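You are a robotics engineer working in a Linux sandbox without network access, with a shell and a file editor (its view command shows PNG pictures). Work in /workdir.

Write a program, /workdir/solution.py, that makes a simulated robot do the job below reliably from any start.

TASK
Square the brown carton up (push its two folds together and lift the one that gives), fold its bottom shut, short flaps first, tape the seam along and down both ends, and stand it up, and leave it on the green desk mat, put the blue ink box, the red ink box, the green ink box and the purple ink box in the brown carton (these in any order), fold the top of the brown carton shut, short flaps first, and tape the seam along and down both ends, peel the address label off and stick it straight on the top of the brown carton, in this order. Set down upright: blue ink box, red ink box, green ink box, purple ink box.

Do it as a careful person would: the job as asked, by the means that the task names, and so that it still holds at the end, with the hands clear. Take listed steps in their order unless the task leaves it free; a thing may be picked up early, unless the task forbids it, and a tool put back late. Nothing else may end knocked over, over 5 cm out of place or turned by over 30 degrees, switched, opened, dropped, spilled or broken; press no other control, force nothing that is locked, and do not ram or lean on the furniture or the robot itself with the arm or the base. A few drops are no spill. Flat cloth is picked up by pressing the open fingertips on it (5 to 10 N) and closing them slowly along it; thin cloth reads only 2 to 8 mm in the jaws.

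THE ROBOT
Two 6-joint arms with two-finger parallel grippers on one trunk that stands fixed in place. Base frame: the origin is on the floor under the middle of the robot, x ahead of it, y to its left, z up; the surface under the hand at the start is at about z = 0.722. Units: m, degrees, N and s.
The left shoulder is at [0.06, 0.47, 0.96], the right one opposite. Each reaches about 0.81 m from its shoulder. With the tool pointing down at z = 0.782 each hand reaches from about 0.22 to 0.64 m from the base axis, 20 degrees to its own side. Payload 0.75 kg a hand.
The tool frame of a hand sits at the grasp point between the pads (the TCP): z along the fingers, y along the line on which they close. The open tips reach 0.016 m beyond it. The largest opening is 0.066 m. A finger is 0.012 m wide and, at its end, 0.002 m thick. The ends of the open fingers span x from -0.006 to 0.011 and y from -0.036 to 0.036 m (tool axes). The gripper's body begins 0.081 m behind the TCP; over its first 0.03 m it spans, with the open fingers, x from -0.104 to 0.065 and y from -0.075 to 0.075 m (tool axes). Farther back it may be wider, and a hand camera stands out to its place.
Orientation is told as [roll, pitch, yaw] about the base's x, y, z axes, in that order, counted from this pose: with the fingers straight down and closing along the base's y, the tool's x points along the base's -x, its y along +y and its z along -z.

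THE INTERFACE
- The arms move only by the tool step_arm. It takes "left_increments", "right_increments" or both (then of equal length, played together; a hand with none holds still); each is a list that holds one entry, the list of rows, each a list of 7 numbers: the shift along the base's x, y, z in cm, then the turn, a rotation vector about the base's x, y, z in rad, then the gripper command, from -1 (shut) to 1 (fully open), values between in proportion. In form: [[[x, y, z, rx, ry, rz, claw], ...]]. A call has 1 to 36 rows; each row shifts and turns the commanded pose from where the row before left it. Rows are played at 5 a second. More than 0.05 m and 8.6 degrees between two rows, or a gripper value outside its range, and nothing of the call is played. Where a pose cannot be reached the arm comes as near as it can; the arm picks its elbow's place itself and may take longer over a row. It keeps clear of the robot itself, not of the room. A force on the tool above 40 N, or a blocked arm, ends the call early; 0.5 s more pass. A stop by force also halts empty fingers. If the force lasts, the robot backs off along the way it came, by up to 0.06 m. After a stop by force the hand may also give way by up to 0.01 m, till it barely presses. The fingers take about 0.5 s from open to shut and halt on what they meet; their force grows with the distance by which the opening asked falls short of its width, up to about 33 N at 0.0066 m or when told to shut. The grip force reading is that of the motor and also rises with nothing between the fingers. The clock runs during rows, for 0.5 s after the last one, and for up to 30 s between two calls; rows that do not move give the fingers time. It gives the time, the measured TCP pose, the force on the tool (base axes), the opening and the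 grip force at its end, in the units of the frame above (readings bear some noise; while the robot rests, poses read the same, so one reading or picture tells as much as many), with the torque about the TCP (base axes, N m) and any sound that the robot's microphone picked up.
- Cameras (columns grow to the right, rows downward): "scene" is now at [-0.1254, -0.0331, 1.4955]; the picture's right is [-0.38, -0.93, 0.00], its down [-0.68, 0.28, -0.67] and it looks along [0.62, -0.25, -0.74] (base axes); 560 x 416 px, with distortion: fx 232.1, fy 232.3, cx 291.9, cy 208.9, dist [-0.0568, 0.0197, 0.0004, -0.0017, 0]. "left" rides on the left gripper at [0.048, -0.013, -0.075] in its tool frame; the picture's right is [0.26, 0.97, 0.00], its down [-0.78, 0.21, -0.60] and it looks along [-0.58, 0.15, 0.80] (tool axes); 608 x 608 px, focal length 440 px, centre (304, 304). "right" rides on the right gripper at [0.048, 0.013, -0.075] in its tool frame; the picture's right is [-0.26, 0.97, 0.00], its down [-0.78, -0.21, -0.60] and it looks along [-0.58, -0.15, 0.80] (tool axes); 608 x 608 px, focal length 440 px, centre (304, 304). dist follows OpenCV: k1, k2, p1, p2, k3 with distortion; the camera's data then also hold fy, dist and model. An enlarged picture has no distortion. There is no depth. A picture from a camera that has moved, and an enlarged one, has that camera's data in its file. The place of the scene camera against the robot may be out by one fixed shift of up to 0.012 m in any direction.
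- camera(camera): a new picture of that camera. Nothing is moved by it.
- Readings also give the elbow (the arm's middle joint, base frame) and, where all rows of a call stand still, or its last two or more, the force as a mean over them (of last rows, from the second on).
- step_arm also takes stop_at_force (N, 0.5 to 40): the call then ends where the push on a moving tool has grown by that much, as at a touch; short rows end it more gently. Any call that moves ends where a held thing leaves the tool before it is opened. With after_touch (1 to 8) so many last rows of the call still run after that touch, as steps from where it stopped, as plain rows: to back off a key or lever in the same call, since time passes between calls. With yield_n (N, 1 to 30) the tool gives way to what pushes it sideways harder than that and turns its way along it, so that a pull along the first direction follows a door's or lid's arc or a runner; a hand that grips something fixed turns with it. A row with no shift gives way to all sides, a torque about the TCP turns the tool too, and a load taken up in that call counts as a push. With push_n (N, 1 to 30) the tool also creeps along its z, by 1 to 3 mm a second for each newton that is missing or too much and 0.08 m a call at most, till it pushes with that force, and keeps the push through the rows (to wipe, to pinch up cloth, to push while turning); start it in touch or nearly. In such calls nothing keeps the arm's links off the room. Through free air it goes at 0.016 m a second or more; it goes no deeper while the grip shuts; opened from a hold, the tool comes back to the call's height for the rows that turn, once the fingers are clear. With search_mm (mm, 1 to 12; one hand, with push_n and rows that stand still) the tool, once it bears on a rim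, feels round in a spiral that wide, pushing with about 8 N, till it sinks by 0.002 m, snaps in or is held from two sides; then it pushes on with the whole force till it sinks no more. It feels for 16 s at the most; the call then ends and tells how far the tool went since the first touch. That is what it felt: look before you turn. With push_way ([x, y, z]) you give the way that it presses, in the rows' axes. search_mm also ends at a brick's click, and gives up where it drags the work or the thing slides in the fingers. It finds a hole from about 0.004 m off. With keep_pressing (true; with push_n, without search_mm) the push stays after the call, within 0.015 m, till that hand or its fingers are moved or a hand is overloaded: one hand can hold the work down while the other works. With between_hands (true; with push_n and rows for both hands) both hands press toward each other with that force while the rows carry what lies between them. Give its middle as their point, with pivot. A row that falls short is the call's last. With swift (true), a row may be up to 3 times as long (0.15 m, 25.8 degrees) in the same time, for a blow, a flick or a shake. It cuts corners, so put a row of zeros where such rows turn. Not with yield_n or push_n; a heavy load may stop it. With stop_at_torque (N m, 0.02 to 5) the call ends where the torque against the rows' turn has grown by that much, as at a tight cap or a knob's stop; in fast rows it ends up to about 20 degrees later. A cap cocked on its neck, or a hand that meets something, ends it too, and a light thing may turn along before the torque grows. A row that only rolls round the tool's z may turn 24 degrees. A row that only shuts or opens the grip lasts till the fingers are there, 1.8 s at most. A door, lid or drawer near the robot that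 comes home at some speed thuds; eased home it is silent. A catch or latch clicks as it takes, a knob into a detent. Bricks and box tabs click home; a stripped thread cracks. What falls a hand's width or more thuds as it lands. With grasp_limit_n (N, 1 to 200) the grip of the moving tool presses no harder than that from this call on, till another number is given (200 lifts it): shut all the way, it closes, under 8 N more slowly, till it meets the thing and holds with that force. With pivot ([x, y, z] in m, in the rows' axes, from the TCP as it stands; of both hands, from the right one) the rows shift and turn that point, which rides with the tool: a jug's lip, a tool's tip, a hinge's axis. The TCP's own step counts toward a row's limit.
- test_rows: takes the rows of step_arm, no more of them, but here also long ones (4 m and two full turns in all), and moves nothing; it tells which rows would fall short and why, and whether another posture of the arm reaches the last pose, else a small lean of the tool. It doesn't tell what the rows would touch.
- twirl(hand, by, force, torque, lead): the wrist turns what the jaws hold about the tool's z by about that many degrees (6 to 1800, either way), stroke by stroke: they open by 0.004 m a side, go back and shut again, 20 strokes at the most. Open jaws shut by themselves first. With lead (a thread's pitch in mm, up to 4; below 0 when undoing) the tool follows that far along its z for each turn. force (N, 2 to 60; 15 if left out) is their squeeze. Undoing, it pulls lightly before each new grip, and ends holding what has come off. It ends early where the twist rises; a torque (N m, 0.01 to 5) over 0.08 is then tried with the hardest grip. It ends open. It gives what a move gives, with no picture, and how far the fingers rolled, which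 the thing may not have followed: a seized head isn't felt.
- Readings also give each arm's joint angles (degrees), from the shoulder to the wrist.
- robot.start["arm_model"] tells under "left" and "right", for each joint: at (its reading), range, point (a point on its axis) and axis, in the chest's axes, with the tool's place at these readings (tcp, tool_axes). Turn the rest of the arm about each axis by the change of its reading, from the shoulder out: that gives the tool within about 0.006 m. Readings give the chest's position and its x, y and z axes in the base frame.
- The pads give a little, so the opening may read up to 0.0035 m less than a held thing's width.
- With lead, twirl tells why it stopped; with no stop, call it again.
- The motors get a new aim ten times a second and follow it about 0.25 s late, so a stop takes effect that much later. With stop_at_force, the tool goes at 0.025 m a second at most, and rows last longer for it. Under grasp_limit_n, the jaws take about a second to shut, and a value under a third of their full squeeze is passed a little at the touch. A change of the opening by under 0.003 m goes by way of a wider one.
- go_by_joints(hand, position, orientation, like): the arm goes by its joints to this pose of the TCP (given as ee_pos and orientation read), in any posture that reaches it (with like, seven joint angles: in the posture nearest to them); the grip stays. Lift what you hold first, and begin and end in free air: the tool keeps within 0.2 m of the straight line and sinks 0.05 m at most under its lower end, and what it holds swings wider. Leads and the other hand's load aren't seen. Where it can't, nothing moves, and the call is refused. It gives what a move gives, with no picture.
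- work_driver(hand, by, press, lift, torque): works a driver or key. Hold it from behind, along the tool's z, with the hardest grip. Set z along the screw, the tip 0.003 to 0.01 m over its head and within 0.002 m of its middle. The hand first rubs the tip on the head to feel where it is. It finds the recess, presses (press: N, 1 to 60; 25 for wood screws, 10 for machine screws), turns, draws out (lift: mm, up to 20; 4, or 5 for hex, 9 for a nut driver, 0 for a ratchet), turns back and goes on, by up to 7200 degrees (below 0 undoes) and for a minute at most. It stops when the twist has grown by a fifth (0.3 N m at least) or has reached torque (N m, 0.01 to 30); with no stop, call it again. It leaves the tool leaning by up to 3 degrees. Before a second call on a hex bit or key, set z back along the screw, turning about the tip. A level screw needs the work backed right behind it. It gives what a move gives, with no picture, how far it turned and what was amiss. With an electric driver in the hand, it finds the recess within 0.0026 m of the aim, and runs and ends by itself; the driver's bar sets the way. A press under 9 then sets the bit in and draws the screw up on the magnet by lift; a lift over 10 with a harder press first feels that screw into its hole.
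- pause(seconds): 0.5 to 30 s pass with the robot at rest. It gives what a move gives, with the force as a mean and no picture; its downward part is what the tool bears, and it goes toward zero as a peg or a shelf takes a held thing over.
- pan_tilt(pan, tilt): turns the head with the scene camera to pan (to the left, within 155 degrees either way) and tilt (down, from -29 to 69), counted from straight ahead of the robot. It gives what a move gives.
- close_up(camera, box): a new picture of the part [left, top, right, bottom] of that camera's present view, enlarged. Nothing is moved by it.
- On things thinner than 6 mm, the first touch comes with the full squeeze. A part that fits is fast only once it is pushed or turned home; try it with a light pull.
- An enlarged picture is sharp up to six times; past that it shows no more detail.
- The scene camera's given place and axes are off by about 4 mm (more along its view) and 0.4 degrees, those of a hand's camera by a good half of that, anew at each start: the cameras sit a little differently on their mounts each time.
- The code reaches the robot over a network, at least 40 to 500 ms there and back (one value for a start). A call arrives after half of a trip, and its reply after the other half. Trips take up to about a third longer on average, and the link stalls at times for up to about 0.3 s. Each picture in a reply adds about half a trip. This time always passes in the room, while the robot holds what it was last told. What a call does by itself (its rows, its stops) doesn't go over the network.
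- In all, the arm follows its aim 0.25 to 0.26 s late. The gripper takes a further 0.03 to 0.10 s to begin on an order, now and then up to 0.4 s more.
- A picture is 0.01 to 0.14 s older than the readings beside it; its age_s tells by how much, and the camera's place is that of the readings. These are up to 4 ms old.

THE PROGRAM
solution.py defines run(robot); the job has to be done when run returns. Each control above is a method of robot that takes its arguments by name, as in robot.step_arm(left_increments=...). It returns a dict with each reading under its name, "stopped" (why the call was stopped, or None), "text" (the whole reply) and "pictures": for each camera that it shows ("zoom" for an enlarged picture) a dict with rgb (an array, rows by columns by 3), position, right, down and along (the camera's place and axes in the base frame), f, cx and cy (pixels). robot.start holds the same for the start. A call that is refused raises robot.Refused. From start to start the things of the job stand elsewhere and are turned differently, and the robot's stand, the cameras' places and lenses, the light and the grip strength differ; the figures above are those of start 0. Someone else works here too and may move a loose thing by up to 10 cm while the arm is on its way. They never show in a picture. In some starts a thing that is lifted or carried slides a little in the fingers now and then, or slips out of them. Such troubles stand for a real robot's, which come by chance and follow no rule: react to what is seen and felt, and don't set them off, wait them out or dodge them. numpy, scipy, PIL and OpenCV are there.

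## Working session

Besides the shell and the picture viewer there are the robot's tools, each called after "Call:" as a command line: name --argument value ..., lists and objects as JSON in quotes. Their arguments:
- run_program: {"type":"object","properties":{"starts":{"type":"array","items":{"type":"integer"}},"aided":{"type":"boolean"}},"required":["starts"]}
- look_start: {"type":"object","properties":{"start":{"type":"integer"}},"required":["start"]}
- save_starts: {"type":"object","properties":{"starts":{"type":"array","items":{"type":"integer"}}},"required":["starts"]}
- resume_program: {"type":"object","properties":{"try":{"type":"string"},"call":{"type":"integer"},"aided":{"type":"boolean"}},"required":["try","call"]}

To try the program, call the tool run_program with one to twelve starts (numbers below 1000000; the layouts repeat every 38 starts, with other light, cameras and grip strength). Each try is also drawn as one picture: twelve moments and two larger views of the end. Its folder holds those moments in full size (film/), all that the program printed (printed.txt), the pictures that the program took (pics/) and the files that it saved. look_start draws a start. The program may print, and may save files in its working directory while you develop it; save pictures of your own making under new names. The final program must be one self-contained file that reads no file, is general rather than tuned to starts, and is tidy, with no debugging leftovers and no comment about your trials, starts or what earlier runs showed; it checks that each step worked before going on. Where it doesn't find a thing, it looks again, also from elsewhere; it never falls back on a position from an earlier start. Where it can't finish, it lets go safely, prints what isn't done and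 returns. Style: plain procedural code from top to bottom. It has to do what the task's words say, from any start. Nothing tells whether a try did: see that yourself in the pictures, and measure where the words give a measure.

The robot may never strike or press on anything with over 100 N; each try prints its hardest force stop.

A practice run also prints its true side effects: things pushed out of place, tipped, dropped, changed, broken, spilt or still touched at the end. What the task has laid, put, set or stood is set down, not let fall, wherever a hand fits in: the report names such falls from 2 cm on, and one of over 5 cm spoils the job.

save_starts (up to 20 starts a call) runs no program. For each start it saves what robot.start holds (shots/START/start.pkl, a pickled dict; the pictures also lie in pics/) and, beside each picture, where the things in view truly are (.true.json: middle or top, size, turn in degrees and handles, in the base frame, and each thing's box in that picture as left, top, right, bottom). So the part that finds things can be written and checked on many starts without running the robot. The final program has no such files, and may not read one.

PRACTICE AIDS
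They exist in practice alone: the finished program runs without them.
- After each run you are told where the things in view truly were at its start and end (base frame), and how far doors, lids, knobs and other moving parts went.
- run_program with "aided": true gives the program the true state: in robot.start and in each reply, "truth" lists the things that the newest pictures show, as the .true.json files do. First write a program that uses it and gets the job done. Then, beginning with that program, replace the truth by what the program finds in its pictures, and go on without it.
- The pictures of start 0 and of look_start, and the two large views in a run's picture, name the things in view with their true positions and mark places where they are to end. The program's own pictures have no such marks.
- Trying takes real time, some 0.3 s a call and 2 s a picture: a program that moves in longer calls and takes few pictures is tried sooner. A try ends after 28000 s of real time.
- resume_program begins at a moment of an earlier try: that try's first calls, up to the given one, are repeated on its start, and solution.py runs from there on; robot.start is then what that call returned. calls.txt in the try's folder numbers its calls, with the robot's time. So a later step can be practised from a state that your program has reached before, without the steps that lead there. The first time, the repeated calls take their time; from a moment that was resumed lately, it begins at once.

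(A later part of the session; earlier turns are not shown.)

```bash
cd /workdir; cat src/25_plan.py src/30_see.py
```

```text
# ---------------------------------------------------------------- choosing how to hold the hands

def room_along(hand, steps, touching, ignore, enough):
    """The room (1 is ample, 0 is none) that the joints and the fixed things leave, and that the ink boxes leave."""
    angles = np.array([q for q, _ in steps])
    room = min(1.0, joint_room(angles) / 8, (angles[:, 2].min() - 22) / 12, (np.abs(angles[:, 4]).min() - 8) / 10)
    loose = [name for name in W.inks if name not in (*touching, *W.packed)]
    inks, ink_room = [b for name in loose for b in W.blocks[name]], 1.0
    for_body, for_fingers = obstacles(*ignore, *loose), obstacles(*ignore, *loose, *touching)
    for q, gap in steps[::-1]:
        if room <= enough:
            break
        whole = arm_balls(hand, q, gap)
        room = min(room, gap_to_blocks(arm_balls(hand, q, load=False), for_body) / 0.012,
                   gap_to_blocks(whole, for_fingers) / 0.008)
        ink_room = min(ink_room, gap_to_blocks(whole, inks) / 0.01)
    return room, ink_room


def ways_for(hand, path_of, choices, touching, ignore, count, move_inks):
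    """The best few of the choices (which come best liked first), each with its joint steps."""
    ways = []
    for rank, choice in enumerate(choices):
        path, dislike = path_of(hand, *choice), 0.3 * rank / len(choices)
        worst = ways[-1].score + dislike if len(ways) == count else 0.0
        if worst > 0.9:
            break
        for q in postures(hand, path[0].p, path[0].R):
            steps = straight_steps({hand: path}, 0.15, 50.0, {hand: Record(q=q, **vars(path[0]))})
            if steps:
                room, ink_room = room_along(hand, steps[hand], touching, ignore, max(worst, 0.0))
                room = min(room, max(ink_room, 0.45 * room) if move_inks else ink_room)
                if room > 0:
                    score = room - dislike - 0.0005 * np.abs(q - W.arm[hand].q)[3:].max()
                    ways.append(Record(choice=choice, steps=steps[hand], room=room, score=score))
        ways = sorted(ways, key=lambda way: -way.score)[:count]
    return ways


def choose(path_of, choices, touching=(), ignore=(), move_inks=True):
    """For one or both hands, the choice whose path (path_of(hand, *choice)) has most room; None if none has any."""
    count = 1 if len(choices) == 1 else 6
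    ways = {hand: ways_for(hand, path_of, choices[hand], touching, ignore, count, move_inks) for hand in choices}
    if not all(ways.values()):
        return None
    if len(ways) == 1:
        return {hand: ways[hand][0] for hand in ways}
    for hand in HANDS:
        for way in ways[hand]:
            way.balls = [arm_balls(hand, *way.steps[i]) for i in np.linspace(0, len(way.steps) - 1, 5).astype(int)]

    def score(pair):
        apart = min(gap_between(a, b) for a, b in zip(pair[0].balls, pair[1].balls))
        return min(pair[0].score, pair[1].score, apart / 0.025) + 0.1 * (pair[0].score + pair[1].score) * (apart > 0)

    best = max(product(ways["left"], ways["right"]), key=score)
    return dict(zip(HANDS, best)) if score(best) > 0 else None


def go_to_start(ways):
    for hand, way in ways.items():
        q, gap = way.steps[0]
        mate = W.arm[other(hand)]
        mate_balls = arm_balls(other(hand), mate.q, mate.gap)
        steps = way.steps if len(ways) == 1 else way.steps[:hand == "left"]
        if any(gap_between(arm_balls(hand, *step), mate_balls) < 0.04 for step in steps):
            park(other(hand))
        if not travel(hand, q, None if W.arm[hand].load else gap):
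            return False
    return True


def get_ready(task, path_of, choices, look_again, touching=(), ignore=(), move_inks=True):
    """Bring the hands to the start of their best paths, and give these paths as a fresh look shows them."""
    for _ in range(6):
        ways = choose(path_of, choices, touching, ignore, move_inks)
        if ways is None:
            raise Stuck("there is no room to " + task)
        swept = np.vstack([arm_balls(hand, *step) for hand, way in ways.items() for step in way.steps])
        if move_inks and make_room(swept, 0.004, touching):
            continue
        planned = {hand: path_of(hand, *way.choice) for hand, way in ways.items()}
        go_to_start(ways)
        look_again()
        paths = {hand: path_of(hand, *way.choice) for hand, way in ways.items()}
        if all(dist(W.arm[hand].p, paths[hand][0].p) < 0.012 and angle_between(planned[hand][0].R, paths[hand][0].R) < 8
               for hand in ways):
            return paths
    raise Stuck("things keep moving before I can " + task)
# ---------------------------------------------------------------- pictures

WHITE, MAT, CARD, TAPE, RED, BLUE, GREEN, PURPLE, DARK = range(9)
# Redness and blueness (logarithms of red and of blue over green) of these kinds of surface.
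HUES = np.float32([(0, 0), (-0.47, -0.15), (0.2, -0.29), (0.4, -0.75), (1.05, -0.07), (-0.52, 0.63),
                   (-0.74, -0.55), (0.45, 0.8)])
SCENE_ERROR_SPREAD = np.array([0.008, 0.008, 0.008, 0.007, 0.007, 0.007])


def as_view(picture):
    axes = np.column_stack([picture["right"], picture["down"], picture["along"]])
    return Record(rgb=np.asarray(picture["rgb"]), p=np.array(picture["position"], float), R=axes,
                  f=np.array([picture["f"], picture.get("fy", picture["f"])]),
                  centre=np.array([picture["cx"], picture["cy"]]), dist=picture.get("dist"))


def moved(view, p, R):
    return Record(**{**vars(view), "p": p, "R": R})


def true_scene_view(view, error):
    return moved(view, view.p + error[:3], from_rotvec(error[3:]) @ view.R)


def true_hand_view(view, hand, q, error):
    (p0, R0), (p, R) = chain(hand, q)[:2], chain(hand, q, error)[:2]
    return moved(view, p + R @ (R0.T @ (view.p - p0) + error[13:16]),
                 R @ from_rotvec(error[16:]) @ R0.T @ view.R)


def project(view, points):
    local = (np.asarray(points) - view.p) @ view.R
    xy = local[..., :2] / np.maximum(local[..., 2:], 0.005)
    if view.dist is not None:
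        r2 = (xy ** 2).sum(-1, keepdims=True)
        xy = xy * (1 + view.dist[0] * r2 + view.dist[1] * r2 ** 2)
    return view.centre + view.f * xy


def on_plane(view, pixels, point, normal=Z):
    """Where the rays through these pixels meet a plane."""
    xy = (np.asarray(pixels, float) - view.centre) / view.f
    rays = np.concatenate([xy, np.ones_like(xy[..., :1])], -1) @ view.R.T
    return view.p + rays * (((point - view.p) @ normal) / (rays @ normal))[..., None]


def sample(image, pixels, smooth=True):
    """The image's values at a two-dimensional array of pixel places; zero outside it."""
    places = np.clip(pixels - 0.5, -99, 9999).astype(np.float32)
    return cv2.remap(image, places, None, cv2.INTER_LINEAR if smooth else cv2.INTER_NEAREST)


def add_colours(view, white=None):
    """Add the brightness (against the desk's white) and the kind of surface of each pixel."""
    rgb = cv2.GaussianBlur(view.rgb.astype(np.float32), (0, 0), 0.8) + 2
    if white is None:
        pixels = rgb[::4, ::4].reshape(-1, 3)
        darkest = pixels.min(1)
        white = np.median(pixels[darkest >= np.percentile(darkest, 88)], 0)
    rgb = rgb / white
    view.white, view.light, view.hue = white, rgb.mean(2), np.log(rgb[..., ::2] / rgb[..., 1:2])
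    view.kind = ((HUES ** 2).sum(1) - 2 * view.hue @ HUES.T).argmin(2).astype(np.uint8)
    view.kind[view.light < np.where(view.kind == WHITE, 0.5, 0.1)] = DARK
    return view


def scene_picture(points):
    """An enlarged picture from the head that just holds these points."""
    pixels = project(W.head, points)
    size = np.array(W.head.rgb.shape[1::-1])
    span = size * min(1.0, max((np.ptp(pixels, axis=0) / size).max(), 1 / 6))
    corner = np.clip((pixels.min(0) + pixels.max(0) - span) / 2, 0, size - span)
    box = [int(v) for v in (*corner, *(corner + span))]
    return as_view(W.robot.close_up(camera="scene", box=box)["pictures"]["zoom"])


def around(centre, radius):
    return centre + radius * np.vstack([W.head.R.T[:2], -W.head.R.T[:2]])


def look(centre, radius):
    """A picture from the head of what lies within radius of centre."""
    view = true_scene_view(scene_picture(around(centre, radius)), W.scene_error)
    return add_colours(view, W.white.get("scene"))


def hand_look(hand):
    view = as_view(W.robot.camera(camera=hand)["pictures"][hand])
    return add_colours(true_hand_view(view, hand, read_joints(hand), W.arm[hand].error), W.white.get(hand))


def from_above(view, image, centre, half, cell=0.002, smooth=False):
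    """The image laid out on the level plane through centre (rows along x), and each cell's place."""
    ticks = np.arange(-half, half, cell)
    places = centre + ticks[:, None, None] * X + ticks[None, :, None] * Y
    return sample(image, project(view, places), smooth), places


def best_rectangle(score, places, size, yaws):
    """Middle, yaw and mean score of the rectangle that covers most of a score laid out from above."""
    cell = dist(places[0, 0], places[1, 0])
    middle = (np.array(score.shape) - 1) / 2
    best = (-np.inf,)
    for yaw in yaws:
        spin = cv2.getRotationMatrix2D(tuple(middle), -float(yaw), 1)
        turned = cv2.warpAffine(score.astype(np.float32), spin, score.shape)
        means = cv2.blur(turned, (round(size[1] / cell), round(size[0] / cell)), borderType=cv2.BORDER_CONSTANT)
        if means.max() > best[0]:
            offset = (np.array(np.unravel_index(means.argmax(), means.shape)) - middle) * cell
            best = (means.max(), places.mean((0, 1)) + turn(Z, yaw) @ np.append(offset, 0), float(yaw))
    return best[1], best[2], float(best[0])


def outline(corners, spacing=0.006, closed=True):
    """Points along a polygon, and its direction at each."""
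    points, ways = [], []
    for a, b in zip(corners if closed else corners[:-1], np.roll(corners, -1, 0)):
        count = max(1, int(dist(a, b) / spacing))
        points += [a + (b - a) * (i + 0.5) / count for i in range(count)]
        ways += [unit(b - a)] * count
    return np.array(points), np.array(ways)


def rectangle(size):
    return np.array([[1, 1, 0], [-1, 1, 0], [-1, -1, 0], [1, -1, 0]]) * np.append(size[:2], 0) / 2


def find_edges(view, points, ways, inside, outside, reach):
    """Near each point of an outline (anticlockwise), the pixel where inside changes to outside."""
    pixels = project(view, points)
    along = project(view, points + 0.001 * ways) - pixels
    normals = along[:, ::-1] * [-1, 1] / (np.linalg.norm(along, axis=1, keepdims=True) + 1e-9)
    offsets = np.arange(-reach - 4, reach + 4.1, 0.5)
    lines = pixels[:, None] + offsets[:, None] * normals[:, None]
    colour = sample(view.rgb.astype(np.float32), lines)
    change = ndimage.gaussian_filter1d(np.linalg.norm(colour[:, 10:-6] - colour[:, 6:-10], axis=2), 1.5, axis=1)
    change *= sample(inside.astype(np.uint8), lines, False)[:, :-16]
    change *= sample(outside.astype(np.uint8), lines, False)[:, 16:]
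    found = (change.max(1) > 8) & ((points - view.p) @ view.R[:, 2] > 0.03)
    return pixels + offsets[8 + change.argmax(1), None] * normals, normals, found


def edge_misfit(view, points, edges):
    pixels, normals, found = edges
    return ((project(view, points[found]) - pixels[found]) * normals[found]).sum(1)


# ---------------------------------------------------------------- calibration on the mat

def spot_mat(view):
    kinds, places = from_above(view, view.kind, np.array([0.45, -0.15, MAT_Z]), 0.5, 0.004)
    score = 1.0 * (kinds == MAT) + 0.15 * (kinds == CARD) - 1.0 * (kinds == WHITE)
    centre, yaw, share = best_rectangle(score, places, MAT_SIZE, range(-20, 21, 2))
    return (centre, yaw) if share > 0.2 else None


def find_mat():
    """Turn the head to the mat; it stays so from here on."""
    for pan, tilt in ((-12, 50), (-35, 50), (15, 50)):
        note(W.robot.pan_tilt(pan=pan, tilt=tilt))
        note(W.robot.pause(seconds=0.5))
        W.head = add_colours(as_view(W.robot.camera(camera="scene")["pictures"]["scene"]))
        found = spot_mat(W.head)
        if found:
            W.mat, W.mat_yaw = found
            return
    raise Stuck("the green desk mat is not in sight")


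def viewing_postures(hand, place, count):
    """Postures, as unlike as can be, in which the hand's camera sees that place."""
    sight = np.array([-0.58, 0.15 if hand == "left" else -0.15, 0.8])
    options = []
    for yaw in range(0, 360, 30):
        for lean in (10, 30, 50):
            for roll in range(0, 360, 40):
                R = leaning(yaw, lean, roll)
                p = place - 0.42 * R @ sight - R @ [0.048, 0, -0.091]
                for q in postures(hand, p, R)[:1]:
                    if (R @ sight)[2] < -0.6 and p[0] > 0.26 and joint_room(q) > 8 and q[4] > 20 and abs(q[3]) < 110:
                        options.append(q)
    options = [q for q in options if clearance(hand, q, OPEN) > 0.06]
    if len(options) <= count:
        return options
    marks = np.array([[*(q[:3] / 30), q[3] / 40, q[4] / 35, cos(q[5]), sin(q[5])] for q in options])
    chosen = [int(marks[:, 1].argmax())]
    while len(chosen) < count:
        chosen.append(int(np.linalg.norm(marks[:, None] - marks[chosen], axis=2).min(1).argmax()))
    return sorted((options[i] for i in chosen), key=lambda q: q[5])


def fit_errors(shots):
    """Fit the mat's place and the errors of the head and both arms to pictures of the mat."""
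    count = len(ARM_ERROR_SPREAD)
    spread = np.r_[0.1, 0.1, 5.0, SCENE_ERROR_SPREAD, ARM_ERROR_SPREAD, ARM_ERROR_SPREAD]
    first = np.r_[W.mat[:2], W.mat_yaw, np.zeros(len(spread) - 3)]
    part = {"scene": slice(3, 9), "left": slice(9, 9 + count), "right": slice(9 + count, None)}
    rim, ways = outline(rectangle(MAT_SIZE), 0.008)

    def laid_out(x):
        values = first + x * spread
        views = [true_scene_view(view, values[part[camera]]) if camera == "scene"
                 else true_hand_view(view, camera, q, values[part[camera]]) for camera, q, view in shots]
        return views, rim @ turn(Z, values[2]).T + [values[0], values[1], MAT_Z]

    def misfits(x):
        views, points = laid_out(x)
        return [edge_misfit(view, points, found) for view, found in zip(views, edges)]

    x = np.zeros(len(spread))
    for reach in (60, 30, 12, 5, 3):
        views, points = laid_out(x)
        edges = [find_edges(view, points, ways @ turn(Z, W.mat_yaw).T, view.kind == MAT, view.kind == WHITE, reach)
                 for view in views]
        misfit = np.concatenate(misfits(x))
        slopes = np.column_stack([(np.concatenate(misfits(x + 0.001 * e)) - misfit) / 0.001 for e in np.eye(len(x))])
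        step = np.zeros(len(x))
        for scale in np.geomspace(reach, reach / 5, 8):
            weighted = slopes.T / (1 + ((misfit + slopes @ step) / scale) ** 2) ** 2 / (1.2 * reach) ** 2
            step = -np.linalg.solve(weighted @ slopes + np.eye(len(x)), weighted @ misfit + x)
        x += step
    values = first + x * spread
    W.mat, W.mat_yaw, W.scene_error = np.append(values[:2], MAT_Z), values[2], values[part["scene"]]
    for hand, arm in W.arm.items():
        arm.error = values[part[hand]]
        arm.p, arm.R = chain(hand, arm.q, arm.error)[:2]
    return [int((np.abs(misfit) < 1.5).sum()) for misfit in misfits(x)]


def calibrate():
    """Learn where the fingertips and the cameras truly are, by looking at the mat with all three."""
    shots = [("scene", None, add_colours(scene_picture(W.mat + rectangle(MAT_SIZE + 0.08))))]
    for count in (8, 11):
        for hand in HANDS:
            for q in viewing_postures(hand, W.mat, count):
                travel(hand, q)
                note(W.robot.pause(seconds=0.5))
                view = as_view(W.robot.camera(camera=hand)["pictures"][hand])
                shots.append((hand, read_joints(hand), add_colours(view)))
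            park(hand)
        hits = fit_errors(shots)
        good = [camera for (camera, _, _), n in zip(shots, hits) if n > 30]
        if "scene" in good and min(good.count(hand) for hand in HANDS) >= 6:
            for camera in set(good):
                W.white[camera] = np.median([view.white for name, _, view in shots if name == camera], 0)
            return
    raise Stuck("the cameras do not agree on where the mat is")


def wake_up(robot):
    """Take the arms out of the way, find the mat and calibrate on it."""
    W.robot, W.reading, W.white, W.heard = robot, robot.start, {}, []
    W.arm = {hand: Record(error=NO_ERROR, way=np.zeros(6), gap=OPEN, load=None, push=np.zeros(3)) for hand in HANDS}
    for hand in HANDS:
        adopt_measured(hand)
    play({hand: joint_steps(hand, [arm.q, lifted(hand, arm.q, 0.08), PARKED[hand] + [0, 4, 4, 0, 0, 0]], OPEN, 0.18)
          for hand, arm in W.arm.items()})
    for hand in HANDS:
        go_by_joints(hand, PARKED[hand])
    find_mat()
    W.blocks = {"desk": [block([0.5, 0, TABLE_Z - 0.5], np.eye(3), [2, 3, 1])],
                "deck": [block([-0.33, 0, 0.335], np.eye(3), [1, 1.3, 1])],
                "sheet": [block(W.mat + [0.46, 0, 0.14], np.eye(3), [0.4, 0.5, 0.3])],
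                "unknown": [block(W.mat + 0.04 * Z, np.eye(3), [0.6, 1.0, 0.08])]}
    calibrate()
```

```bash
cd /workdir; cat src/40_things.py src/45_find.py
```

```text
# ---------------------------------------------------------------- fitting shapes to pictures

CORNER_SIGNS = np.array([(x, y, z) for z in (1, -1) for y in (1, -1) for x in (1, -1)])


def corners_of(b):
    return b.centre + (CORNER_SIGNS * b.half) @ b.axes.T


def disc(centre, R, radius):
    return centre + radius * np.array([R @ heading(yaw) for yaw in range(0, 360, 20)])


def draw(view, faces, shape):
    """For each pixel, which face (from 1 on) is seen there. A face is flat, convex and given by its corners."""
    seen, nearness = np.zeros(shape, np.uint8), np.zeros(shape, np.float32)
    for number, corners in enumerate(faces, 1):
        pixels = project(view, corners) - 0.5
        left, top = np.maximum(pixels.min(0).astype(int), 0)
        right, bottom = np.minimum(pixels.max(0).astype(int) + 2, shape[::-1])
        if right <= left or bottom <= top:
            continue
        inside = np.zeros((bottom - top, right - left), np.uint8)
        cv2.fillConvexPoly(inside, cv2.convexHull(np.int32(16 * (pixels - (left, top)))), 1, shift=4)
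        plane = np.linalg.solve((corners[:3] - view.p) @ view.R, np.ones(3))
        near = inside * (plane[0] * (np.arange(left, right) - view.centre[0]) / view.f[0] + plane[2]
                         + plane[1] * (np.arange(top, bottom)[:, None] - view.centre[1]) / view.f[1])
        front = near > nearness[top:bottom, left:right]
        seen[top:bottom, left:right][front] = number
        nearness[top:bottom, left:right][front] = near[front]
    return seen


def descend(cost, values, spread, rounds):
    """The values, about that far from the given ones, at which the cost is least (an evolution strategy)."""
    chance, shape = np.random.default_rng(0), np.eye(len(spread))
    weights = np.log(6.5 / np.arange(1, 7))
    weights /= weights.sum()
    for _ in range(rounds):
        tries = chance.standard_normal((10, len(spread))) @ np.linalg.cholesky(shape).T
        best = np.array(sorted([*tries, *-tries], key=lambda step: cost(values + step * spread))[:6])
        values = values + weights @ best * spread
        shape = 0.7 * shape + 0.3 * (best.T * weights) @ best
    return values


def shape_matcher(view, its, foreign, scale=0.4):
    """A function that tells how well faces cover a thing's pixels, each face evenly lit, and spare the foreign ones."""
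    size = tuple(int(scale * n) for n in its.shape[::-1])
    scale = np.array(size) / its.shape[::-1]
    small = Record(p=view.p, R=view.R, f=view.f * scale, centre=view.centre * scale, dist=None)
    its, foreign, shade = (cv2.resize(image.astype(np.float32), size, interpolation=cv2.INTER_AREA).ravel()
                           for image in (its, foreign, np.log(view.light)))

    def match(faces):
        seen = draw(small, faces, size[::-1]).ravel()
        covered = np.flatnonzero(seen)
        face, hit, lit = seen[covered], its[covered], shade[covered]
        means = np.bincount(face, hit * lit, 1) / (np.bincount(face, hit, 1) + 1e-6)
        uneven = hit @ np.minimum(np.abs(lit - means[face]) / 0.25, 1)
        area, wrong = len(covered) + 1, foreign[covered].sum()
        return Record(cost=wrong - hit.sum() + 0.6 * uneven, area=area, seen=hit.sum() / area,
                      wrong=wrong / area, missed=(its.sum() - hit.sum()) / area)

    return match


def of_kind(view, *kinds):
    return np.isin(view.kind, kinds)


def grown(mask, pixels):
    """The mask grown by so many pixels; shrunk if the number is negative."""
    size = 2 * int(abs(pixels)) + 1
    kernel = cv2.getStructuringElement(cv2.MORPH_ELLIPSE, (size, size))
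    return (cv2.dilate if pixels > 0 else cv2.erode)(mask.astype(np.uint8), kernel) > 0


def solid(view, mask, near, width):
    """The mask without specks, and with gaps up to that width, such as print, filled in."""
    pixels = max(1, round(width / 2 * view.f[0] / dist(view.p, near)))
    return grown(grown(cv2.medianBlur(mask.astype(np.uint8), 3), pixels), -pixels)


def hull(mask):
    """The convex hull of the mask's largest patch."""
    patches = ndimage.label(mask)[0]
    largest = np.argwhere(patches == np.bincount(patches.ravel(), minlength=2)[1:].argmax() + 1)[:, ::-1]
    within = np.zeros(mask.shape, np.uint8)
    return (cv2.fillConvexPoly(within, cv2.convexHull(np.int32(largest)), 1) if len(largest) else within) > 0


def tinted(view, kind):
    """The pixels that have the hue of this kind, also where it is pale."""
    nearest = (view.hue @ (HUES[1:].T / np.linalg.norm(HUES[1:], axis=1))).argmax(2) + 1
    return (nearest == kind) & (np.linalg.norm(view.hue, axis=2) > 0.25) & (view.light > 0.07)


def placed(thing, values):
    """A copy of the thing, shifted by values[:2] and turned about the vertical by values[2]."""
    return Record(**{**vars(thing), "p": thing.p + [values[0], values[1], 0], "R": turn(Z, values[2]) @ thing.R})


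def ground_at(p, radius=0.0):
    """The height of what a thing of that radius stands on."""
    return MAT_Z if (np.abs((p - W.mat) @ turn(Z, W.mat_yaw))[:2] < MAT_SIZE / 2 + radius).all() else TABLE_Z


def at_height(p, z):
    return np.array([p[0], p[1], z])


# ---------------------------------------------------------------- the carton

# Its axes: x along the seam, y toward the wall that lies lowest at first, z from its bottom to its top.
# Sides are numbered from +x on round z, so the even ones bear the short flaps.
INSIDE = np.array([0.20, 0.14, 0.111])
CARD_THICKNESS, FLAP = 0.0037, 0.0695
OUTSIDE = INSIDE + 2 * CARD_THICKNESS
BOTTOM, TOP = 0, 1
SHORT, LONG = (0, 2), (1, 3)


def hinge_of(carton, end, side):
    """The middle of a flap's hinge, the way out of its wall and the way that the unbent flap points."""
    slant = 0.14 * heading(-carton.skew)
    middle = 0.07 * Y + [0.1 * X + slant / 2, 0 * X, -0.1 * X + slant / 2, slant][side]
    out = heading(90 * side + (90 - carton.skew) * (side in SHORT))
    up = Z if end == TOP else -Z
    height = INSIDE[2] / 2 - CARD_THICKNESS * (side in SHORT)
    return carton.p + carton.R @ (middle + height * up), carton.R @ out, carton.R @ up


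def panels(carton):
    """The four walls and the eight flaps, as blocks."""
    walls, flaps = [], []
    for side in range(4):
        hinge, out, up = hinge_of(carton, TOP, side)
        along, height = np.cross(up, out), (hinge - carton.p) @ up
        middle, length = hinge - height * up, INSIDE[1 - side % 2]
        walls.append(block(middle + CARD_THICKNESS / 2 * out, np.column_stack([along, up, out]),
                           [length + CARD_THICKNESS, 2 * height + CARD_THICKNESS, CARD_THICKNESS]))
        for way, angle in zip((-up, up), carton.flaps[:, side]):
            points, faces = cos(angle) * way - sin(angle) * out, cos(angle) * out + sin(angle) * way
            flaps.append(block(middle + height * way + FLAP / 2 * points + CARD_THICKNESS / 2 * faces,
                               np.column_stack([along, points, faces]), [length - 0.005, FLAP, CARD_THICKNESS]))
    return walls + flaps


def upper_end(carton):
    return TOP if carton.R[2, 2] > 0 else BOTTOM


def is_lying(carton):
    return abs(carton.R[2, 2]) < 0.5


def resting(carton, p, R):
    """The carton with these axes, standing on the mat at p."""
    height = OUTSIDE[1] / 2 if abs(R[2, 2]) < 0.5 else OUTSIDE[2] / 2 if R[2, 2] > 0 else INSIDE[2] / 2 + FLAP + 0.0005
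    return Record(p=at_height(p, MAT_Z + height), R=R, skew=carton.skew, flaps=carton.flaps.copy())


def know_carton(carton):
    W.carton, W.blocks["carton"] = carton, panels(carton)


def carton_matcher(view):
    rows, columns = np.indices(view.kind.shape) + 0.5
    behind = project(W.backdrop.view, on_plane(view, np.dstack([columns, rows]), view.p + view.R[:, 2], view.R[:, 2]))
    card = grown(grown(view.kind == CARD, -1), 1) & (sample(W.backdrop.brown, behind, False) == 0)
    return shape_matcher(view, card, of_kind(view, WHITE, MAT))


def fit_carton(match, guess, flaps=(), far=False):
    """Fit the carton's place, its skew if it lies, and the angles of these flaps of its upper end."""
    def carton_at(values):
        carton = placed(guess, values)
        carton.skew, carton.flaps = float(np.clip(values[3], 2, 178)), guess.flaps.copy()
        carton.flaps[upper_end(guess), list(flaps)] = np.clip(values[4:], -100, 100)
        return carton

    def quality(values):
        return match([corners_of(b) for b in panels(carton_at(values))])

    def cost(values):
        return quality(values).cost + 0.0002 * area * np.abs(values - first)[3:].sum()

    values = first = np.r_[0, 0, 0, guess.skew, guess.flaps[upper_end(guess), list(flaps)]]
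    area, places = quality(first).area, np.arange(len(first))
    spread = np.r_[0.008, 0.008, 3, 0 if guess.skew == 2 else 10 if is_lying(guess) else 2, [8] * len(flaps)]
    if far:
        values = descend(cost, values, spread * np.where(places < 3, 5, 1), 12)
    for place in places[4:]:
        values = min([values] + [np.where(places == place, angle, values) for angle in range(-90, 100, 15)], key=cost)
    values = descend(cost, descend(cost, values, spread, 25), spread / 3, 20)
    return carton_at(values), quality(values)


def find_flat_carton(view):
    """Find the flat carton, and note what else is brown in the head's view."""
    kinds, places = from_above(view, view.kind, W.mat + 0.008 * Z, 0.4, 0.004)
    score = 1.0 * (kinds == CARD) - 1.0 * np.isin(kinds, (WHITE, MAT))
    centre, yaw, share = best_rectangle(score, places, (0.34, 0.25), range(-180, 0, 3))
    if share < 0.5:
        return None
    lying = turn(Z, yaw) @ turn(X, -90)
    carton = resting(Record(skew=2.0, flaps=np.zeros((2, 4))), centre - 0.07 * lying[:, 0], lying)
    covered = grown(draw(view, [corners_of(b) for b in panels(carton)], view.kind.shape), 5)
    W.backdrop = Record(view=view, brown=(grown((view.kind == CARD) & ~covered, 2) & ~covered).astype(np.uint8))
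    return carton


# ---------------------------------------------------------------- the other things

INKS = {"blue": BLUE, "red": RED, "green": GREEN, "purple": PURPLE}
INK = np.array([0.042, 0.042, 0.062])
INK_CAP = 0.0185
LABEL = np.array([0.085, 0.055, 0.0])
LABEL_Z = 0.795
# The tape gun's axes: x from its handle to its roll, z along the roll's axle.
HANDLE = block([-0.088, -0.0165, 0], np.eye(3), [0.126, 0.021, 0.030])
ROLL, ROLLER = np.array([0.038, 0.01, 0]), np.array([0.139, -0.0505, 0])


def on_thing(thing, b):
    return block(thing.p + thing.R @ b.centre, thing.R @ b.axes, 2 * b.half)


def ink_faces(ink):
    """The coloured cap of an ink box."""
    c = corners_of(on_thing(ink, block((INK[2] - INK_CAP) / 2 * Z, np.eye(3), [*INK[:2], INK_CAP])))
    return [c[[0, 1, 2, 3]], c[[0, 1, 4, 5]], c[[2, 3, 6, 7]], c[[0, 2, 4, 6]], c[[1, 3, 5, 7]]]


def gun_faces(gun):
    """The red parts of the tape gun."""
    return [disc(gun.p + gun.R @ (ROLL + 0.026 * Z), gun.R, 0.037), corners_of(on_thing(gun, HANDLE))]


def fit_thing(match, faces_of, guesses, step):
    """The best fit on a level surface from any of these guesses, and its quality."""
    fits = [placed(guess, descend(lambda v: match(faces_of(placed(guess, v))).cost, np.zeros(3), [step, step, 10], 20))
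            for guess in guesses]
    best = min(fits, key=lambda thing: match(faces_of(thing)).cost)
    return best, match(faces_of(best))


def find_gun(view, near, radius):
    kinds, places = from_above(view, view.kind, at_height(near, TABLE_Z + 0.054), radius, 0.003)
    ring = np.hypot(*np.mgrid[-18:19, -18:19]) * 0.003
    score = sum(cv2.filter2D((kinds == kind).astype(np.float32), -1, area / area.sum())
                for kind, area in ((RED, ring < 0.036), (TAPE, (ring > 0.039) & (ring < 0.053))))
    if score.max() < 1.2:
        return None
    hub = at_height(places.reshape(-1, 3)[score.argmax()], TABLE_Z + 0.029)
    match = shape_matcher(view, view.kind == RED, ~of_kind(view, RED, DARK), 0.6)
    guesses = [Record(p=hub - turn(Z, yaw) @ ROLL, R=turn(Z, yaw)) for yaw in range(0, 360, 5)]
    gun, quality = fit_thing(match, gun_faces, [min(guesses, key=lambda g: match(gun_faces(g)).cost)], 0.006)
    return gun if quality.seen > 0.7 else None


def find_ink(view, name, near, radius):
    """The upright ink box of that colour whose middle is within radius of near and at its height."""
    its = ndimage.binary_fill_holes(solid(view, tinted(view, INKS[name]), near, 0.003))
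    if name == "red":
        its &= ~grown(draw(view, gun_faces(W.gun), its.shape), 6)
    tops, places = from_above(view, its.astype(np.float32), near + INK[2] / 2 * Z, radius, 0.003)
    centre, _, share = best_rectangle(tops, places, INK, [0])
    if share < 0.3:
        return None
    if dist(view.p, centre) / view.f[0] > 0.0016:  # Too coarse a picture to measure in.
        return find_ink(look(centre, 0.1), name, centre - INK[2] / 2 * Z, 0.05)
    pixels = 0.001 * view.f[0] / dist(view.p, centre)
    its = hull(grown(grown(its, -pixels), pixels) & (draw(view, [disc(centre, view.R, 0.045)], its.shape) > 0))
    match = shape_matcher(view, its, ~its * np.where(view.light < 0.25, 0.3, 1), min(1.0, 1.2 / pixels))
    guesses = [Record(p=centre - INK[2] / 2 * Z, R=turn(Z, yaw)) for yaw in (0, 30, 60)]
    ink, quality = fit_thing(match, ink_faces, guesses, 0.004)
    return ink if quality.seen > 0.7 and quality.wrong < 0.15 and quality.missed < 0.25 else None


def find_label(view, near, radius):
    """The label on its feeder; its x axis points into the feeder."""
    paper = solid(view, (view.kind == WHITE) & (view.light > 0.7), near, 0.016)
    papers, places = from_above(view, paper.astype(np.float32), at_height(near, LABEL_Z), radius, 0.003)
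    darks = from_above(view, (view.kind == DARK).astype(np.float32), at_height(near, LABEL_Z), radius, 0.003)[0]
    beside = np.minimum(*(np.roll(cv2.blur(darks, (7, 17)), way, axis=1) for way in (-14, 14)))
    score = cv2.blur(papers, (15, 25)) * beside
    if score.max() < 0.4:
        return None
    guess = Record(p=places.reshape(-1, 3)[score.argmax()], R=np.eye(3))
    body = draw(view, [corners_of(block(guess.p + [0.04, 0, -0.04], np.eye(3), [0.15, 0.15, 0.08]))], paper.shape)
    within = hull((body > 0) & (view.kind == DARK) & (view.light < 0.42))
    label, quality = fit_thing(shape_matcher(view, paper & within, ~paper, 1.0), label_faces, [guess], 0.006)
    return label if quality.seen > 0.8 else None


def label_faces(label):
    return [label.p + rectangle(LABEL) @ label.R.T]


def know_gun(gun):
    parts = [HANDLE, block(ROLL, np.eye(3), [0.1, 0.1, 0.058]), block([0.115, -0.03, 0], np.eye(3), [0.08, 0.07, 0.058])]
    W.gun, W.blocks["gun"] = gun, [on_thing(gun, part) for part in parts]


def know_ink(name, ink):
    W.inks[name], W.blocks[name] = ink, [block(ink.p, ink.R, INK)]


def know_label(label):
    parts = [block([0.04, 0, -0.0375], np.eye(3), [0.118, 0.12, 0.075]), block(np.zeros(3), np.eye(3), LABEL)]
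    W.label, W.blocks["feeder"], W.blocks["label"] = label, *([on_thing(label, part)] for part in parts)


def find_desk_edges(view):
    """How far the desk is seen to go toward the robot (x) and to the left (y)."""
    light, places = from_above(view, np.minimum(view.light, 0.95), at_height(W.mat, TABLE_Z), 0.55, 0.004, True)
    xs, ys = places[:, 0, 0], places[0, :, 1]
    across = np.percentile(light[(xs > W.mat[0] - 0.12) & (xs < W.mat[0] + 0.35)], 93, axis=0)
    along = np.percentile(light[:, abs(ys - W.mat[1]) < 0.4], 85, axis=1)
    drop, rise = np.roll(across, 2) - np.roll(across, -2), np.roll(along, -2) - np.roll(along, 2)
    return (xs[(rise * (abs(xs - W.mat[0] + 0.2) < 0.1)).argmax()],
            ys[(drop * (abs(ys - W.mat[1] - 0.35) < 0.15)).argmax()])
# ---------------------------------------------------------------- looking for things

DESK_RADIUS = 0.55


def views_of(near, radius):
    """Pictures of a place; then, with the arms aside, of the whole desk; then from the hands."""
    yield look(near, radius), radius
    free = [hand for hand in HANDS if not W.arm[hand].load and not W.arm[hand].push.any()]
    park(*free)
    yield look(near, radius + 0.1), radius + 0.1
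    yield look(W.mat, DESK_RADIUS), DESK_RADIUS + dist(near[:2], W.mat[:2])
    for hand in free:
        for q in viewing_postures(hand, near, 2):
            travel(hand, q)
            wait(0.5)
            yield hand_look(hand), radius + 0.15
        park(hand)


def search(what, find, near, radius):
    for view, reach in views_of(near, radius):
        found = find(view, near, reach)
        if found:
            return found
    raise Stuck("%s is not to be found" % what)


def see_gun(near, radius=0.18):
    know_gun(search("the tape gun", find_gun, near, radius))


def see_label(near, radius=0.15):
    know_label(search("the address label", find_label, near, radius))


def see_ink(name, near, radius=0.1, hand=None):
    """Find an ink box anew, first of all with the camera of a hand that is over it."""
    def find(view, near, radius):
        return find_ink(view, name, near, radius)

    ink = hand and find(hand_look(hand), near, 0.05) or search("the %s ink box" % name, find, near, radius)
    if name in W.inks:
        known = yaw_of(W.inks[name].R[:, 0])
        ink.R = turn(Z, known + wrap(yaw_of(ink.R[:, 0]) - known, 90))
    if name not in W.packed:
        ink.p[2] = ground_at(ink.p) + INK[2] / 2
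    know_ink(name, ink)


def see_carton(flaps=(), others=()):
    """Find the carton anew, with the angles of these flaps; it may also be like one of the others."""
    def find(view, near, radius):
        match = carton_matcher(view)
        for far, slack in ((False, 0.03), (True, 0.045)):
            fits = [fit_carton(match, guess, flaps, far) for guess in (W.carton, *others)]
            carton, quality = min(fits, key=lambda fit: fit[1].cost)
            if quality.seen > 0.6 and quality.wrong < slack and quality.missed < slack:
                return carton
        return None

    middle = np.mean([b.centre for carton in (W.carton, *others) for b in panels(carton)], 0)
    know_carton(search("the carton", find, middle, 0.23))


def survey():
    """Find all the things of the job."""
    W.inks, W.packed = {}, []
    know_carton(search("the flat carton", lambda view, *_: find_flat_carton(view), W.mat, DESK_RADIUS))
    W.desk_front, W.desk_left = find_desk_edges(W.backdrop.view)
    see_carton()
    see_gun(W.mat, DESK_RADIUS)
    see_label(W.mat, DESK_RADIUS)
    for name in INKS:
        see_ink(name, at_height(W.mat, MAT_Z + INK[2] / 2), DESK_RADIUS)
    del W.blocks["unknown"]
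    # Both hands work at the place on the mat that is nearest to its middle and within the left arm's reach.
    spots = [W.mat + [-x, y, 0] for x in np.arange(0, 0.081, 0.01) for y in np.arange(0, 0.141, 0.01)]
    W.spot = min(spots, key=lambda p: dist(p, W.mat) + 9 * max(dist(p[:2], SHOULDER["left"][:2]) - 0.66, p[0] - 0.43, 0))
```

```bash
cd /workdir; cat src/50_inks.py src/60_carton.py
```

```text
# ---------------------------------------------------------------- the ink boxes

INK_GRIP = INK[2] / 2 - 0.017  # The fingertips hold a box this far above its middle.
INK_LEANS = (0, 15, -15, 30, -30, 42)


def ink_grips(hand):
    """Ways to hold an ink box: the quarter turns from its x axis, the lean and the opening."""
    return {hand: [(quarters, lean, gap) for gap in (OPEN, 0.055) for lean in INK_LEANS for quarters in range(4)]}


def path_to_ink(name):
    def path_of(hand, quarters, lean, gap):
        ink = W.inks[name]
        R, p = leaning(yaw_of(ink.R[:, 0]) + 90 * quarters, lean), ink.p + INK_GRIP * Z
        return [pose(p + 0.07 * Z, R, gap), pose(p + 0.03 * Z, R), pose(p)]

    return path_of


def can_take_ink(hand, name):
    ways = choose(path_to_ink(name), ink_grips(hand), [name], move_inks=False)
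    return ways[hand].score if ways else 0.0


def holds_ink(hand):
    return 0.036 < jaw_gap(hand) < 0.05


def take_ink(hand, name, grips=None):
    for _ in range(3):
        above, near, down = get_ready("take the %s ink box" % name, path_to_ink(name), grips or ink_grips(hand),
                                      lambda: see_ink(name, W.inks[name].p, hand=hand), [name], move_inks=False)[hand]
        move(hand, near)
        settle(hand)
        if move(hand, down, speed=0.05):
            set_jaws(hand, 0.0, grasp_limit_n=20)
            if holds_ink(hand):
                p, R = where(hand)
                ink = W.inks.pop(name)
                centre = (ink.p - p) @ R * [1, 0, 1]
                balls = np.column_stack([centre + (CORNER_SIGNS * (INK / 2 - 0.008)) @ ink.R.T @ R, np.full(8, 0.011)])
                W.arm[hand].load = Record(mass=0.08, centre=centre, balls=balls, contact=centre)
                del W.blocks[name]
                return shift(hand, 0.07 * Z)
            set_jaws(hand, above.gap)
        move(hand, above)
    raise Stuck("the %s ink box cannot be gripped" % name)


def set_ink_down(hand, name, places):
    """Stand the held ink box at one of these places (its middle and the tool's yaw); False if it is lost."""
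    arm = W.arm[hand]
    held, centre = turn(Z, 90 - yaw_of(arm.R[:, 1])) @ arm.R, arm.load.centre

    def path_of(hand, place, yaw, height):
        R = turn(Z, yaw) @ held
        p = place - R @ centre
        return [pose(p + height * Z, R, INK[0]), pose(p + 0.012 * Z), pose(p, gap=0.052)]

    ways = None
    for first in range(0, len(places), 24):
        more = choose(path_of, {hand: places[first:first + 24]}, ["desk"], move_inks=False)
        if more and (ways is None or more[hand].room > ways[hand].room):
            ways = more
        if ways and ways[hand].room > 0.6:
            break
    if ways is None:
        raise Stuck("there is no room to set the %s ink box down" % name)
    place, yaw, _ = ways[hand].choice
    above, near, down = path_of(hand, *ways[hand].choice)
    if holds_ink(hand) and go_to_start(ways):
        settle(hand)
        if move(hand, near, speed=0.06):
            move(hand, pose(down.p - 0.001 * Z), speed=0.02, rest=1)
    kept, arm.load = holds_ink(hand), None
    set_jaws(hand, down.gap, grasp_limit_n=200)
    move(hand, pose(at_height(arm.p, max(arm.p[2], above.p[2]))), speed=0.06)
    know_ink(name, Record(p=place, R=turn(Z, yaw)))
    return kept


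def free_places(room):
    """Places on the desk for the middle of an ink box, with that much room round it."""
    places = [np.array([x, y, 0]) for x in np.arange(max(W.desk_front + 0.035, 0.26), W.mat[0] + 0.12, 0.011)
              for y in np.arange(W.desk_left - 0.035, W.mat[1] - 0.2, -0.015)]
    places = [at_height(p, ground_at(p) + INK[2] / 2) for p in places]
    return [p for p in places if gap_to_blocks(np.array([[*p, 0], [*(p + 0.04 * Z), 0]]), obstacles("desk")) > room]


def put_aside(name, keep_clear):
    """Move an ink box out of the way, after those that hem it in."""
    hand = "left"
    near = sorted(set(W.inks) - set(W.packed), key=lambda n: dist(W.inks[n].p, W.inks[name].p))
    while name in near:
        first = next((n for n in near if can_take_ink(hand, n) > 0.2), name)
        near.remove(first)
        take_ink(hand, first)
        places = free_places(0.03)
        places.sort(key=lambda p: 0.05 * p[0] - p[1] - 3 * min(gap_between(np.array([[*p, 0.03]]), keep_clear), 0.01))
        set_ink_down(hand, first, [(p, yaw, 0.085) for p in places for yaw in (0, 180, -20, 160, -45, 135, -90, 90)])
        see_ink(first, W.inks[first].p, hand=hand)


def make_room(balls, margin, except_for=()):
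    """Put aside the ink boxes that are within margin of these balls; tells whether there were any."""
    moved_any = False
    for name in INKS:
        if name in W.inks and name not in (*W.packed, *except_for) and gap_to_blocks(balls, W.blocks[name]) < margin:
            put_aside(name, balls)
            moved_any = True
    return moved_any


def footprint(*cartons):
    """Points, at the height of the ink boxes, that lie under these cartons."""
    shares = np.array(grid(np.linspace(-1, 1, 7), np.linspace(-1, 1, 3), (0,), 0))[:, :3]
    points = np.vstack([b.centre + (shares * b.half) @ b.axes.T for carton in cartons for b in panels(carton)])
    return np.column_stack([points[:, :2], np.full(len(points), MAT_Z + 0.03), np.zeros(len(points))])
# ---------------------------------------------------------------- squaring and turning the carton

def best_pushes(goal):
    """Straight pushes on the flat carton's rim (place, way, length), those first that bring it nearest to goal."""
    middle, aim = (c.p + 0.07 * c.R[:, 0] for c in (W.carton, goal))
    yaw = yaw_of(W.carton.R[:, 0])
    rim, along = (points @ turn(Z, yaw).T for points in outline(rectangle([0.345, 0.25]), 0.03))
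    fixed, pushes = obstacles("desk", "carton"), []
    room_now = gap_to_blocks(np.column_stack([at_height(middle, 0.74) + rim, np.zeros(len(rim))]), fixed)
    for point, way, slant in [(*place, slant) for place in zip(rim, along) for slant in (-30, -15, 0, 15, 30)]:
        way, centre, spin = turn(Z, 90 + slant) @ way, at_height(middle, 0.74), 0.0
        for length in np.arange(0.015, 0.1, 0.015):
            lever = turn(Z, spin) @ point
            turned = 0.015 * np.cross(lever, way)[2] / (0.13 ** 2 + lever @ lever)
            centre, spin = centre + 0.015 * way - turned * np.cross(Z, lever), spin + np.degrees(turned)
            points = np.column_stack([centre + rim @ turn(Z, spin).T, np.zeros(len(rim))])
            if abs(slant - spin) > 35 or gap_to_blocks(points, fixed) < min(0.02, room_now):
                break
            off = np.hypot(dist(centre[:2], aim[:2]), 0.0028 * wrap(yaw + spin - yaw_of(goal.R[:, 0])))
            pushes.append((off, at_height(middle + point, MAT_Z), way, length))
    now = np.hypot(dist(middle[:2], aim[:2]), 0.0028 * wrap(yaw - yaw_of(goal.R[:, 0])))
    return [push[1:] for push in sorted(pushes, key=lambda push: push[0]) if push[0] < now - 0.003]


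def push_flat_carton(goal):
    """Slide the flat carton toward that place with a fingertip; False if no hand can."""
    def path_of(hand, point, way, length, lean, swing):
        R, start = leaning(yaw_of(way) + swing, lean), point - 0.018 * way
        return [pose(start + 0.07 * Z, R, 0.0), pose(start + 0.012 * Z), pose(point + (length - 0.005) * way + 0.003 * Z)]

    stances = ((0, 0), (0, 180), (20, 0), (25, 70), (25, -70), (38, 90), (38, -90))
    choices = [(*push, *stance) for push in best_pushes(goal)[:80] for stance in stances]
    options = [choose(path_of, {hand: choices}, ["desk", "carton"], move_inks=False) for hand in HANDS]
    if not any(options):
        return False
    ways = max(filter(None, options), key=lambda ways: max(way.score for way in ways.values()))
    (hand, way), = ways.items()
    above, down, end = path_of(hand, *way.choice)
    before = W.carton
    go_to_start(ways)
    see_carton()
    if dist(W.carton.p, before.p) < 0.008 and move(hand, down):
        move(hand, pose(end.p + feel_ground(hand)[hand] * Z), speed=0.05)
        shift(hand, 0.07 * Z - 0.015 * way.choice[1])
        see_carton()
    return True


def right_fold(skew):
    along = W.carton.R[:, 0]
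    return at_height(W.carton.p, MAT_Z + 0.002) + 0.102 * along + 0.14 * (cos(skew) * along + sin(skew) * Z)


def path_to_folds(hand, lean, roll, swing):
    """The right jaws stand a little open: the lower fingertip pushes the fold, the upper one holds it down later."""
    out = W.carton.R[:, 0] * (1 if hand == "right" else -1)
    R, gap = leaning(yaw_of(-out) + swing, lean, roll), 0.013 / sin(lean) * (hand == "right")
    tips = [right_fold(skew) for skew in range(2, 136, 19)] if gap else [at_height(W.carton.p, MAT_Z) + 0.102 * out]
    beside = at_height(tips[0], MAT_Z) + 0.018 * out
    beside += 0.012 * out * (ground_at(beside, 0.006) != ground_at(beside, -0.006))
    return [pose(tip - to_lower_tip(R, gap), R, gap) for tip in (beside + 0.07 * Z, beside + 0.01 * Z, *tips)]


SQUEEZES = {"left": [(lean, roll, swing) for lean, swing in ((45, 0), (41, 0), (49, 0), (49, 12)) for roll in (-90, 90)],
            "right": [(lean, roll, swing) for swing in (0, -15, -28) for lean in (30, 25, 36) for roll in (90, -90)]}


def squeeze_open(higher):
    """Push the flat carton's two folds together, lift the right one and bend the walls past square."""
    def squeeze(skew, push):
        way = unit(right_fold(skew) - stop)
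        left.push, right.push = push * (way @ along) * along - 2 * Z, -1.15 * push * way
        went = move_both({"left": [pose(stop)], "right": [pose(right_fold(skew) + to_tool + trim * Z)]}, 0.04, rest=2 * (skew < 10))
        debug("arc", False)
        return went

    paths = get_ready("square the carton", path_to_folds, SQUEEZES, see_carton, ["desk"], ["carton"])
    left, right, along = W.arm["left"], W.arm["right"], W.carton.R[:, 0]
    move_both({hand: paths[hand][:2] for hand in HANDS})
    high, trim = feel_ground(*HANDS), higher - 0.001
    stop, to_tool = paths["left"][2].p + high["left"] * Z, high["right"] * Z - to_lower_tip(right.R, right.gap)
    for _ in range(4):  # The fold only gives if it is pushed just between its two layers.
        relax(*HANDS)
        move_both({"left": [pose(stop - 0.008 * along)],
                   "right": [pose(right_fold(2) + to_tool + trim * Z + 0.01 * along)]}, 0.03, rest=1)
        squeeze(2, 1)
        squeeze(2, 8)
        error = (where("right")[0] - to_tool - right_fold(2))[2] - higher
        if abs(error) < 0.0008:
            break
        trim -= 0.8 * error
    gave = all(squeeze(*step) for step in ((2, 13), (5, 17), (12, 18), (20, 18), (28, 16), (38, 12)))
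    if not gave or dist(where("left")[0], where("right")[0] - to_tool) > 0.333:
        squeeze(20, 6)
        squeeze(3, 6)
        relax(*HANDS)
        move_both({hand: paths[hand][1::-1] for hand in HANDS}, 0.05)
        return
    for step in ((55, 7), (75, 5), (90, 4)):
        squeeze(*step)
    to_tool = at_height(to_tool, high["right"] - 0.005)
    for skew in (90, 100, 110, 120, 130, 120, 105, 95):
        right.push = -6 * sin(skew) ** 3 * Z - 2 * sin(skew) ** 4 * along
        move("right", pose(right_fold(skew) + to_tool), speed=0.05)
        debug("over", False)
        if skew == 90:
            relax("left")
            move("left", pose(stop - 0.03 * along + 0.03 * Z), pose(stop - 0.12 * along + 0.16 * Z))
        if skew == 130:
            wait(8)
    relax("right")
    move("right", pose(right_fold(85) + to_tool + 0.005 * Z), pose(right_fold(65) + to_tool + 0.04 * Z), speed=0.03)


def square_up():
    lying = turn(Z, -92) @ turn(X, -90)
    goal = resting(W.carton, [max(min(W.spot[0], W.mat[0] - 0.04), W.desk_front + 0.11),
                              max(W.spot[1] - 0.07, W.mat[1] + 0.06)], lying)
    for higher in (0, -0.0013, 0.0013, 0, -0.0026, 0.0026):
        make_room(footprint(W.carton), 0.025)
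        make_room(np.array([[*W.spot, 0.17]]), 0.0)
        for _ in range(10):
            ways = choose(path_to_folds, SQUEEZES, ["desk"], ["carton"])
            if ways and min(way.room for way in ways.values()) > 0.4 and W.carton.p[0] < 0.49:
                break
            make_room(footprint(goal, resting(goal, (goal.p + W.carton.p) / 2, W.carton.R)), 0.05)
            if not push_flat_carton(goal):
                break
        squeeze_open(higher)
        see_carton(others=[Record(**{**vars(W.carton), "skew": 80.0})])
        if W.carton.skew > 30:
            return
    raise Stuck("the carton does not open")


def seam_of(carton):
    """The way along the carton's seam from its left end to its right one."""
    return carton.R[:, 0] * np.sign(carton.R[:, 0] @ heading(-60))


def carry(place, yaw, tumble=0):
    """Clamp the carton between both hands and set it down there, its seam along yaw, its near side rolled up by tumble."""
    def turning(share):
        seam = seam_of(W.carton)
        return turn(Z, share * wrap(yaw - yaw_of(seam))) @ turn(-seam, share * tumble)

    def path_of(hand, lean, side, offset):
        carton, seam = W.carton, seam_of(W.carton)
        end = seam if hand == "right" else -seam
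        middle = np.mean([wall.centre for wall in panels(carton)[:4]], 0)
        out = turn(-seam, side - tumble / 2) @ Z
        R, reach = frame(-sin(lean) * end - cos(lean) * out, x=-out), (OUTSIDE[0] / 2 + 0.001) * end + offset * out
        last = resting(carton, place, turning(1) @ carton.R).p
        top = MAT_Z + 0.175 if tumble else middle[2] + 0.02
        stations = [(at_height(middle + t * (last - middle), top), turning(t)) for t in np.linspace(0, 1, 7)]
        return ([pose(middle + reach + 0.05 * end + 0.03 * Z, R, OPEN), pose(middle + reach + 0.025 * end, R),
                 pose(middle + reach)]
                + [pose(p + spin @ reach, spin @ R) for p, spin in stations + [(last, turning(1))]]
                + [pose(last + turning(1) @ (reach + 0.03 * end))])

    goal = resting(W.carton, place, turning(1) @ W.carton.R)
    goal.skew = 90.0
    make_room(footprint(goal, resting(goal, (place + W.carton.p) / 2, turning(0.5) @ W.carton.R)), 0.05)
    sides = (0, -10, 10, -20) if tumble else (0, -20, 20, -40, -55)
    choices = [(lean, side, offset) for side in sides for lean in (56, 49, 63, 70) for offset in (0.012, 0.024)]
    paths = get_ready("turn the carton", path_of, dict.fromkeys(HANDS, choices), see_carton, ignore=["carton"])
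    goal = resting(goal, place, turning(1) @ W.carton.R)
    move_both({hand: paths[hand][1:2] for hand in HANDS})
    settle(*HANDS)
    move_both({hand: paths[hand][2:3] for hand in HANDS}, speed=0.04)
    for i, share in enumerate([0, *np.linspace(0, 1, 7), 1], 2):
        squeeze = 8 * turning(share) @ seam_of(W.carton)
        W.arm["left"].push, W.arm["right"].push = squeeze, -squeeze
        move_both({hand: paths[hand][i:i + 1] for hand in HANDS}, speed=0.05, rest=3 * (i == 2))
        if i in (2, 6, 9, 10): debug("carry")
    relax(*HANDS)
    move_both({hand: paths[hand][-1:] for hand in HANDS}, speed=0.03)
    know_carton(goal)
    see_carton(others=[resting(goal, place, goal.R @ turn(X, way)) for way in (-90, 90) if tumble])


def stand_carton(end_up, place):
    """Roll the carton over, a quarter turn at a time, until that end is up."""
    for _ in range(5):
        if not is_lying(W.carton) and upper_end(W.carton) == end_up:
            return
        points = W.carton.R[:, 2] * (1 if end_up == TOP else -1)
        carry(place if is_lying(W.carton) else W.spot, -85, -90 if points[0] > 0.3 else 90)
    raise Stuck("the carton does not stand")
```

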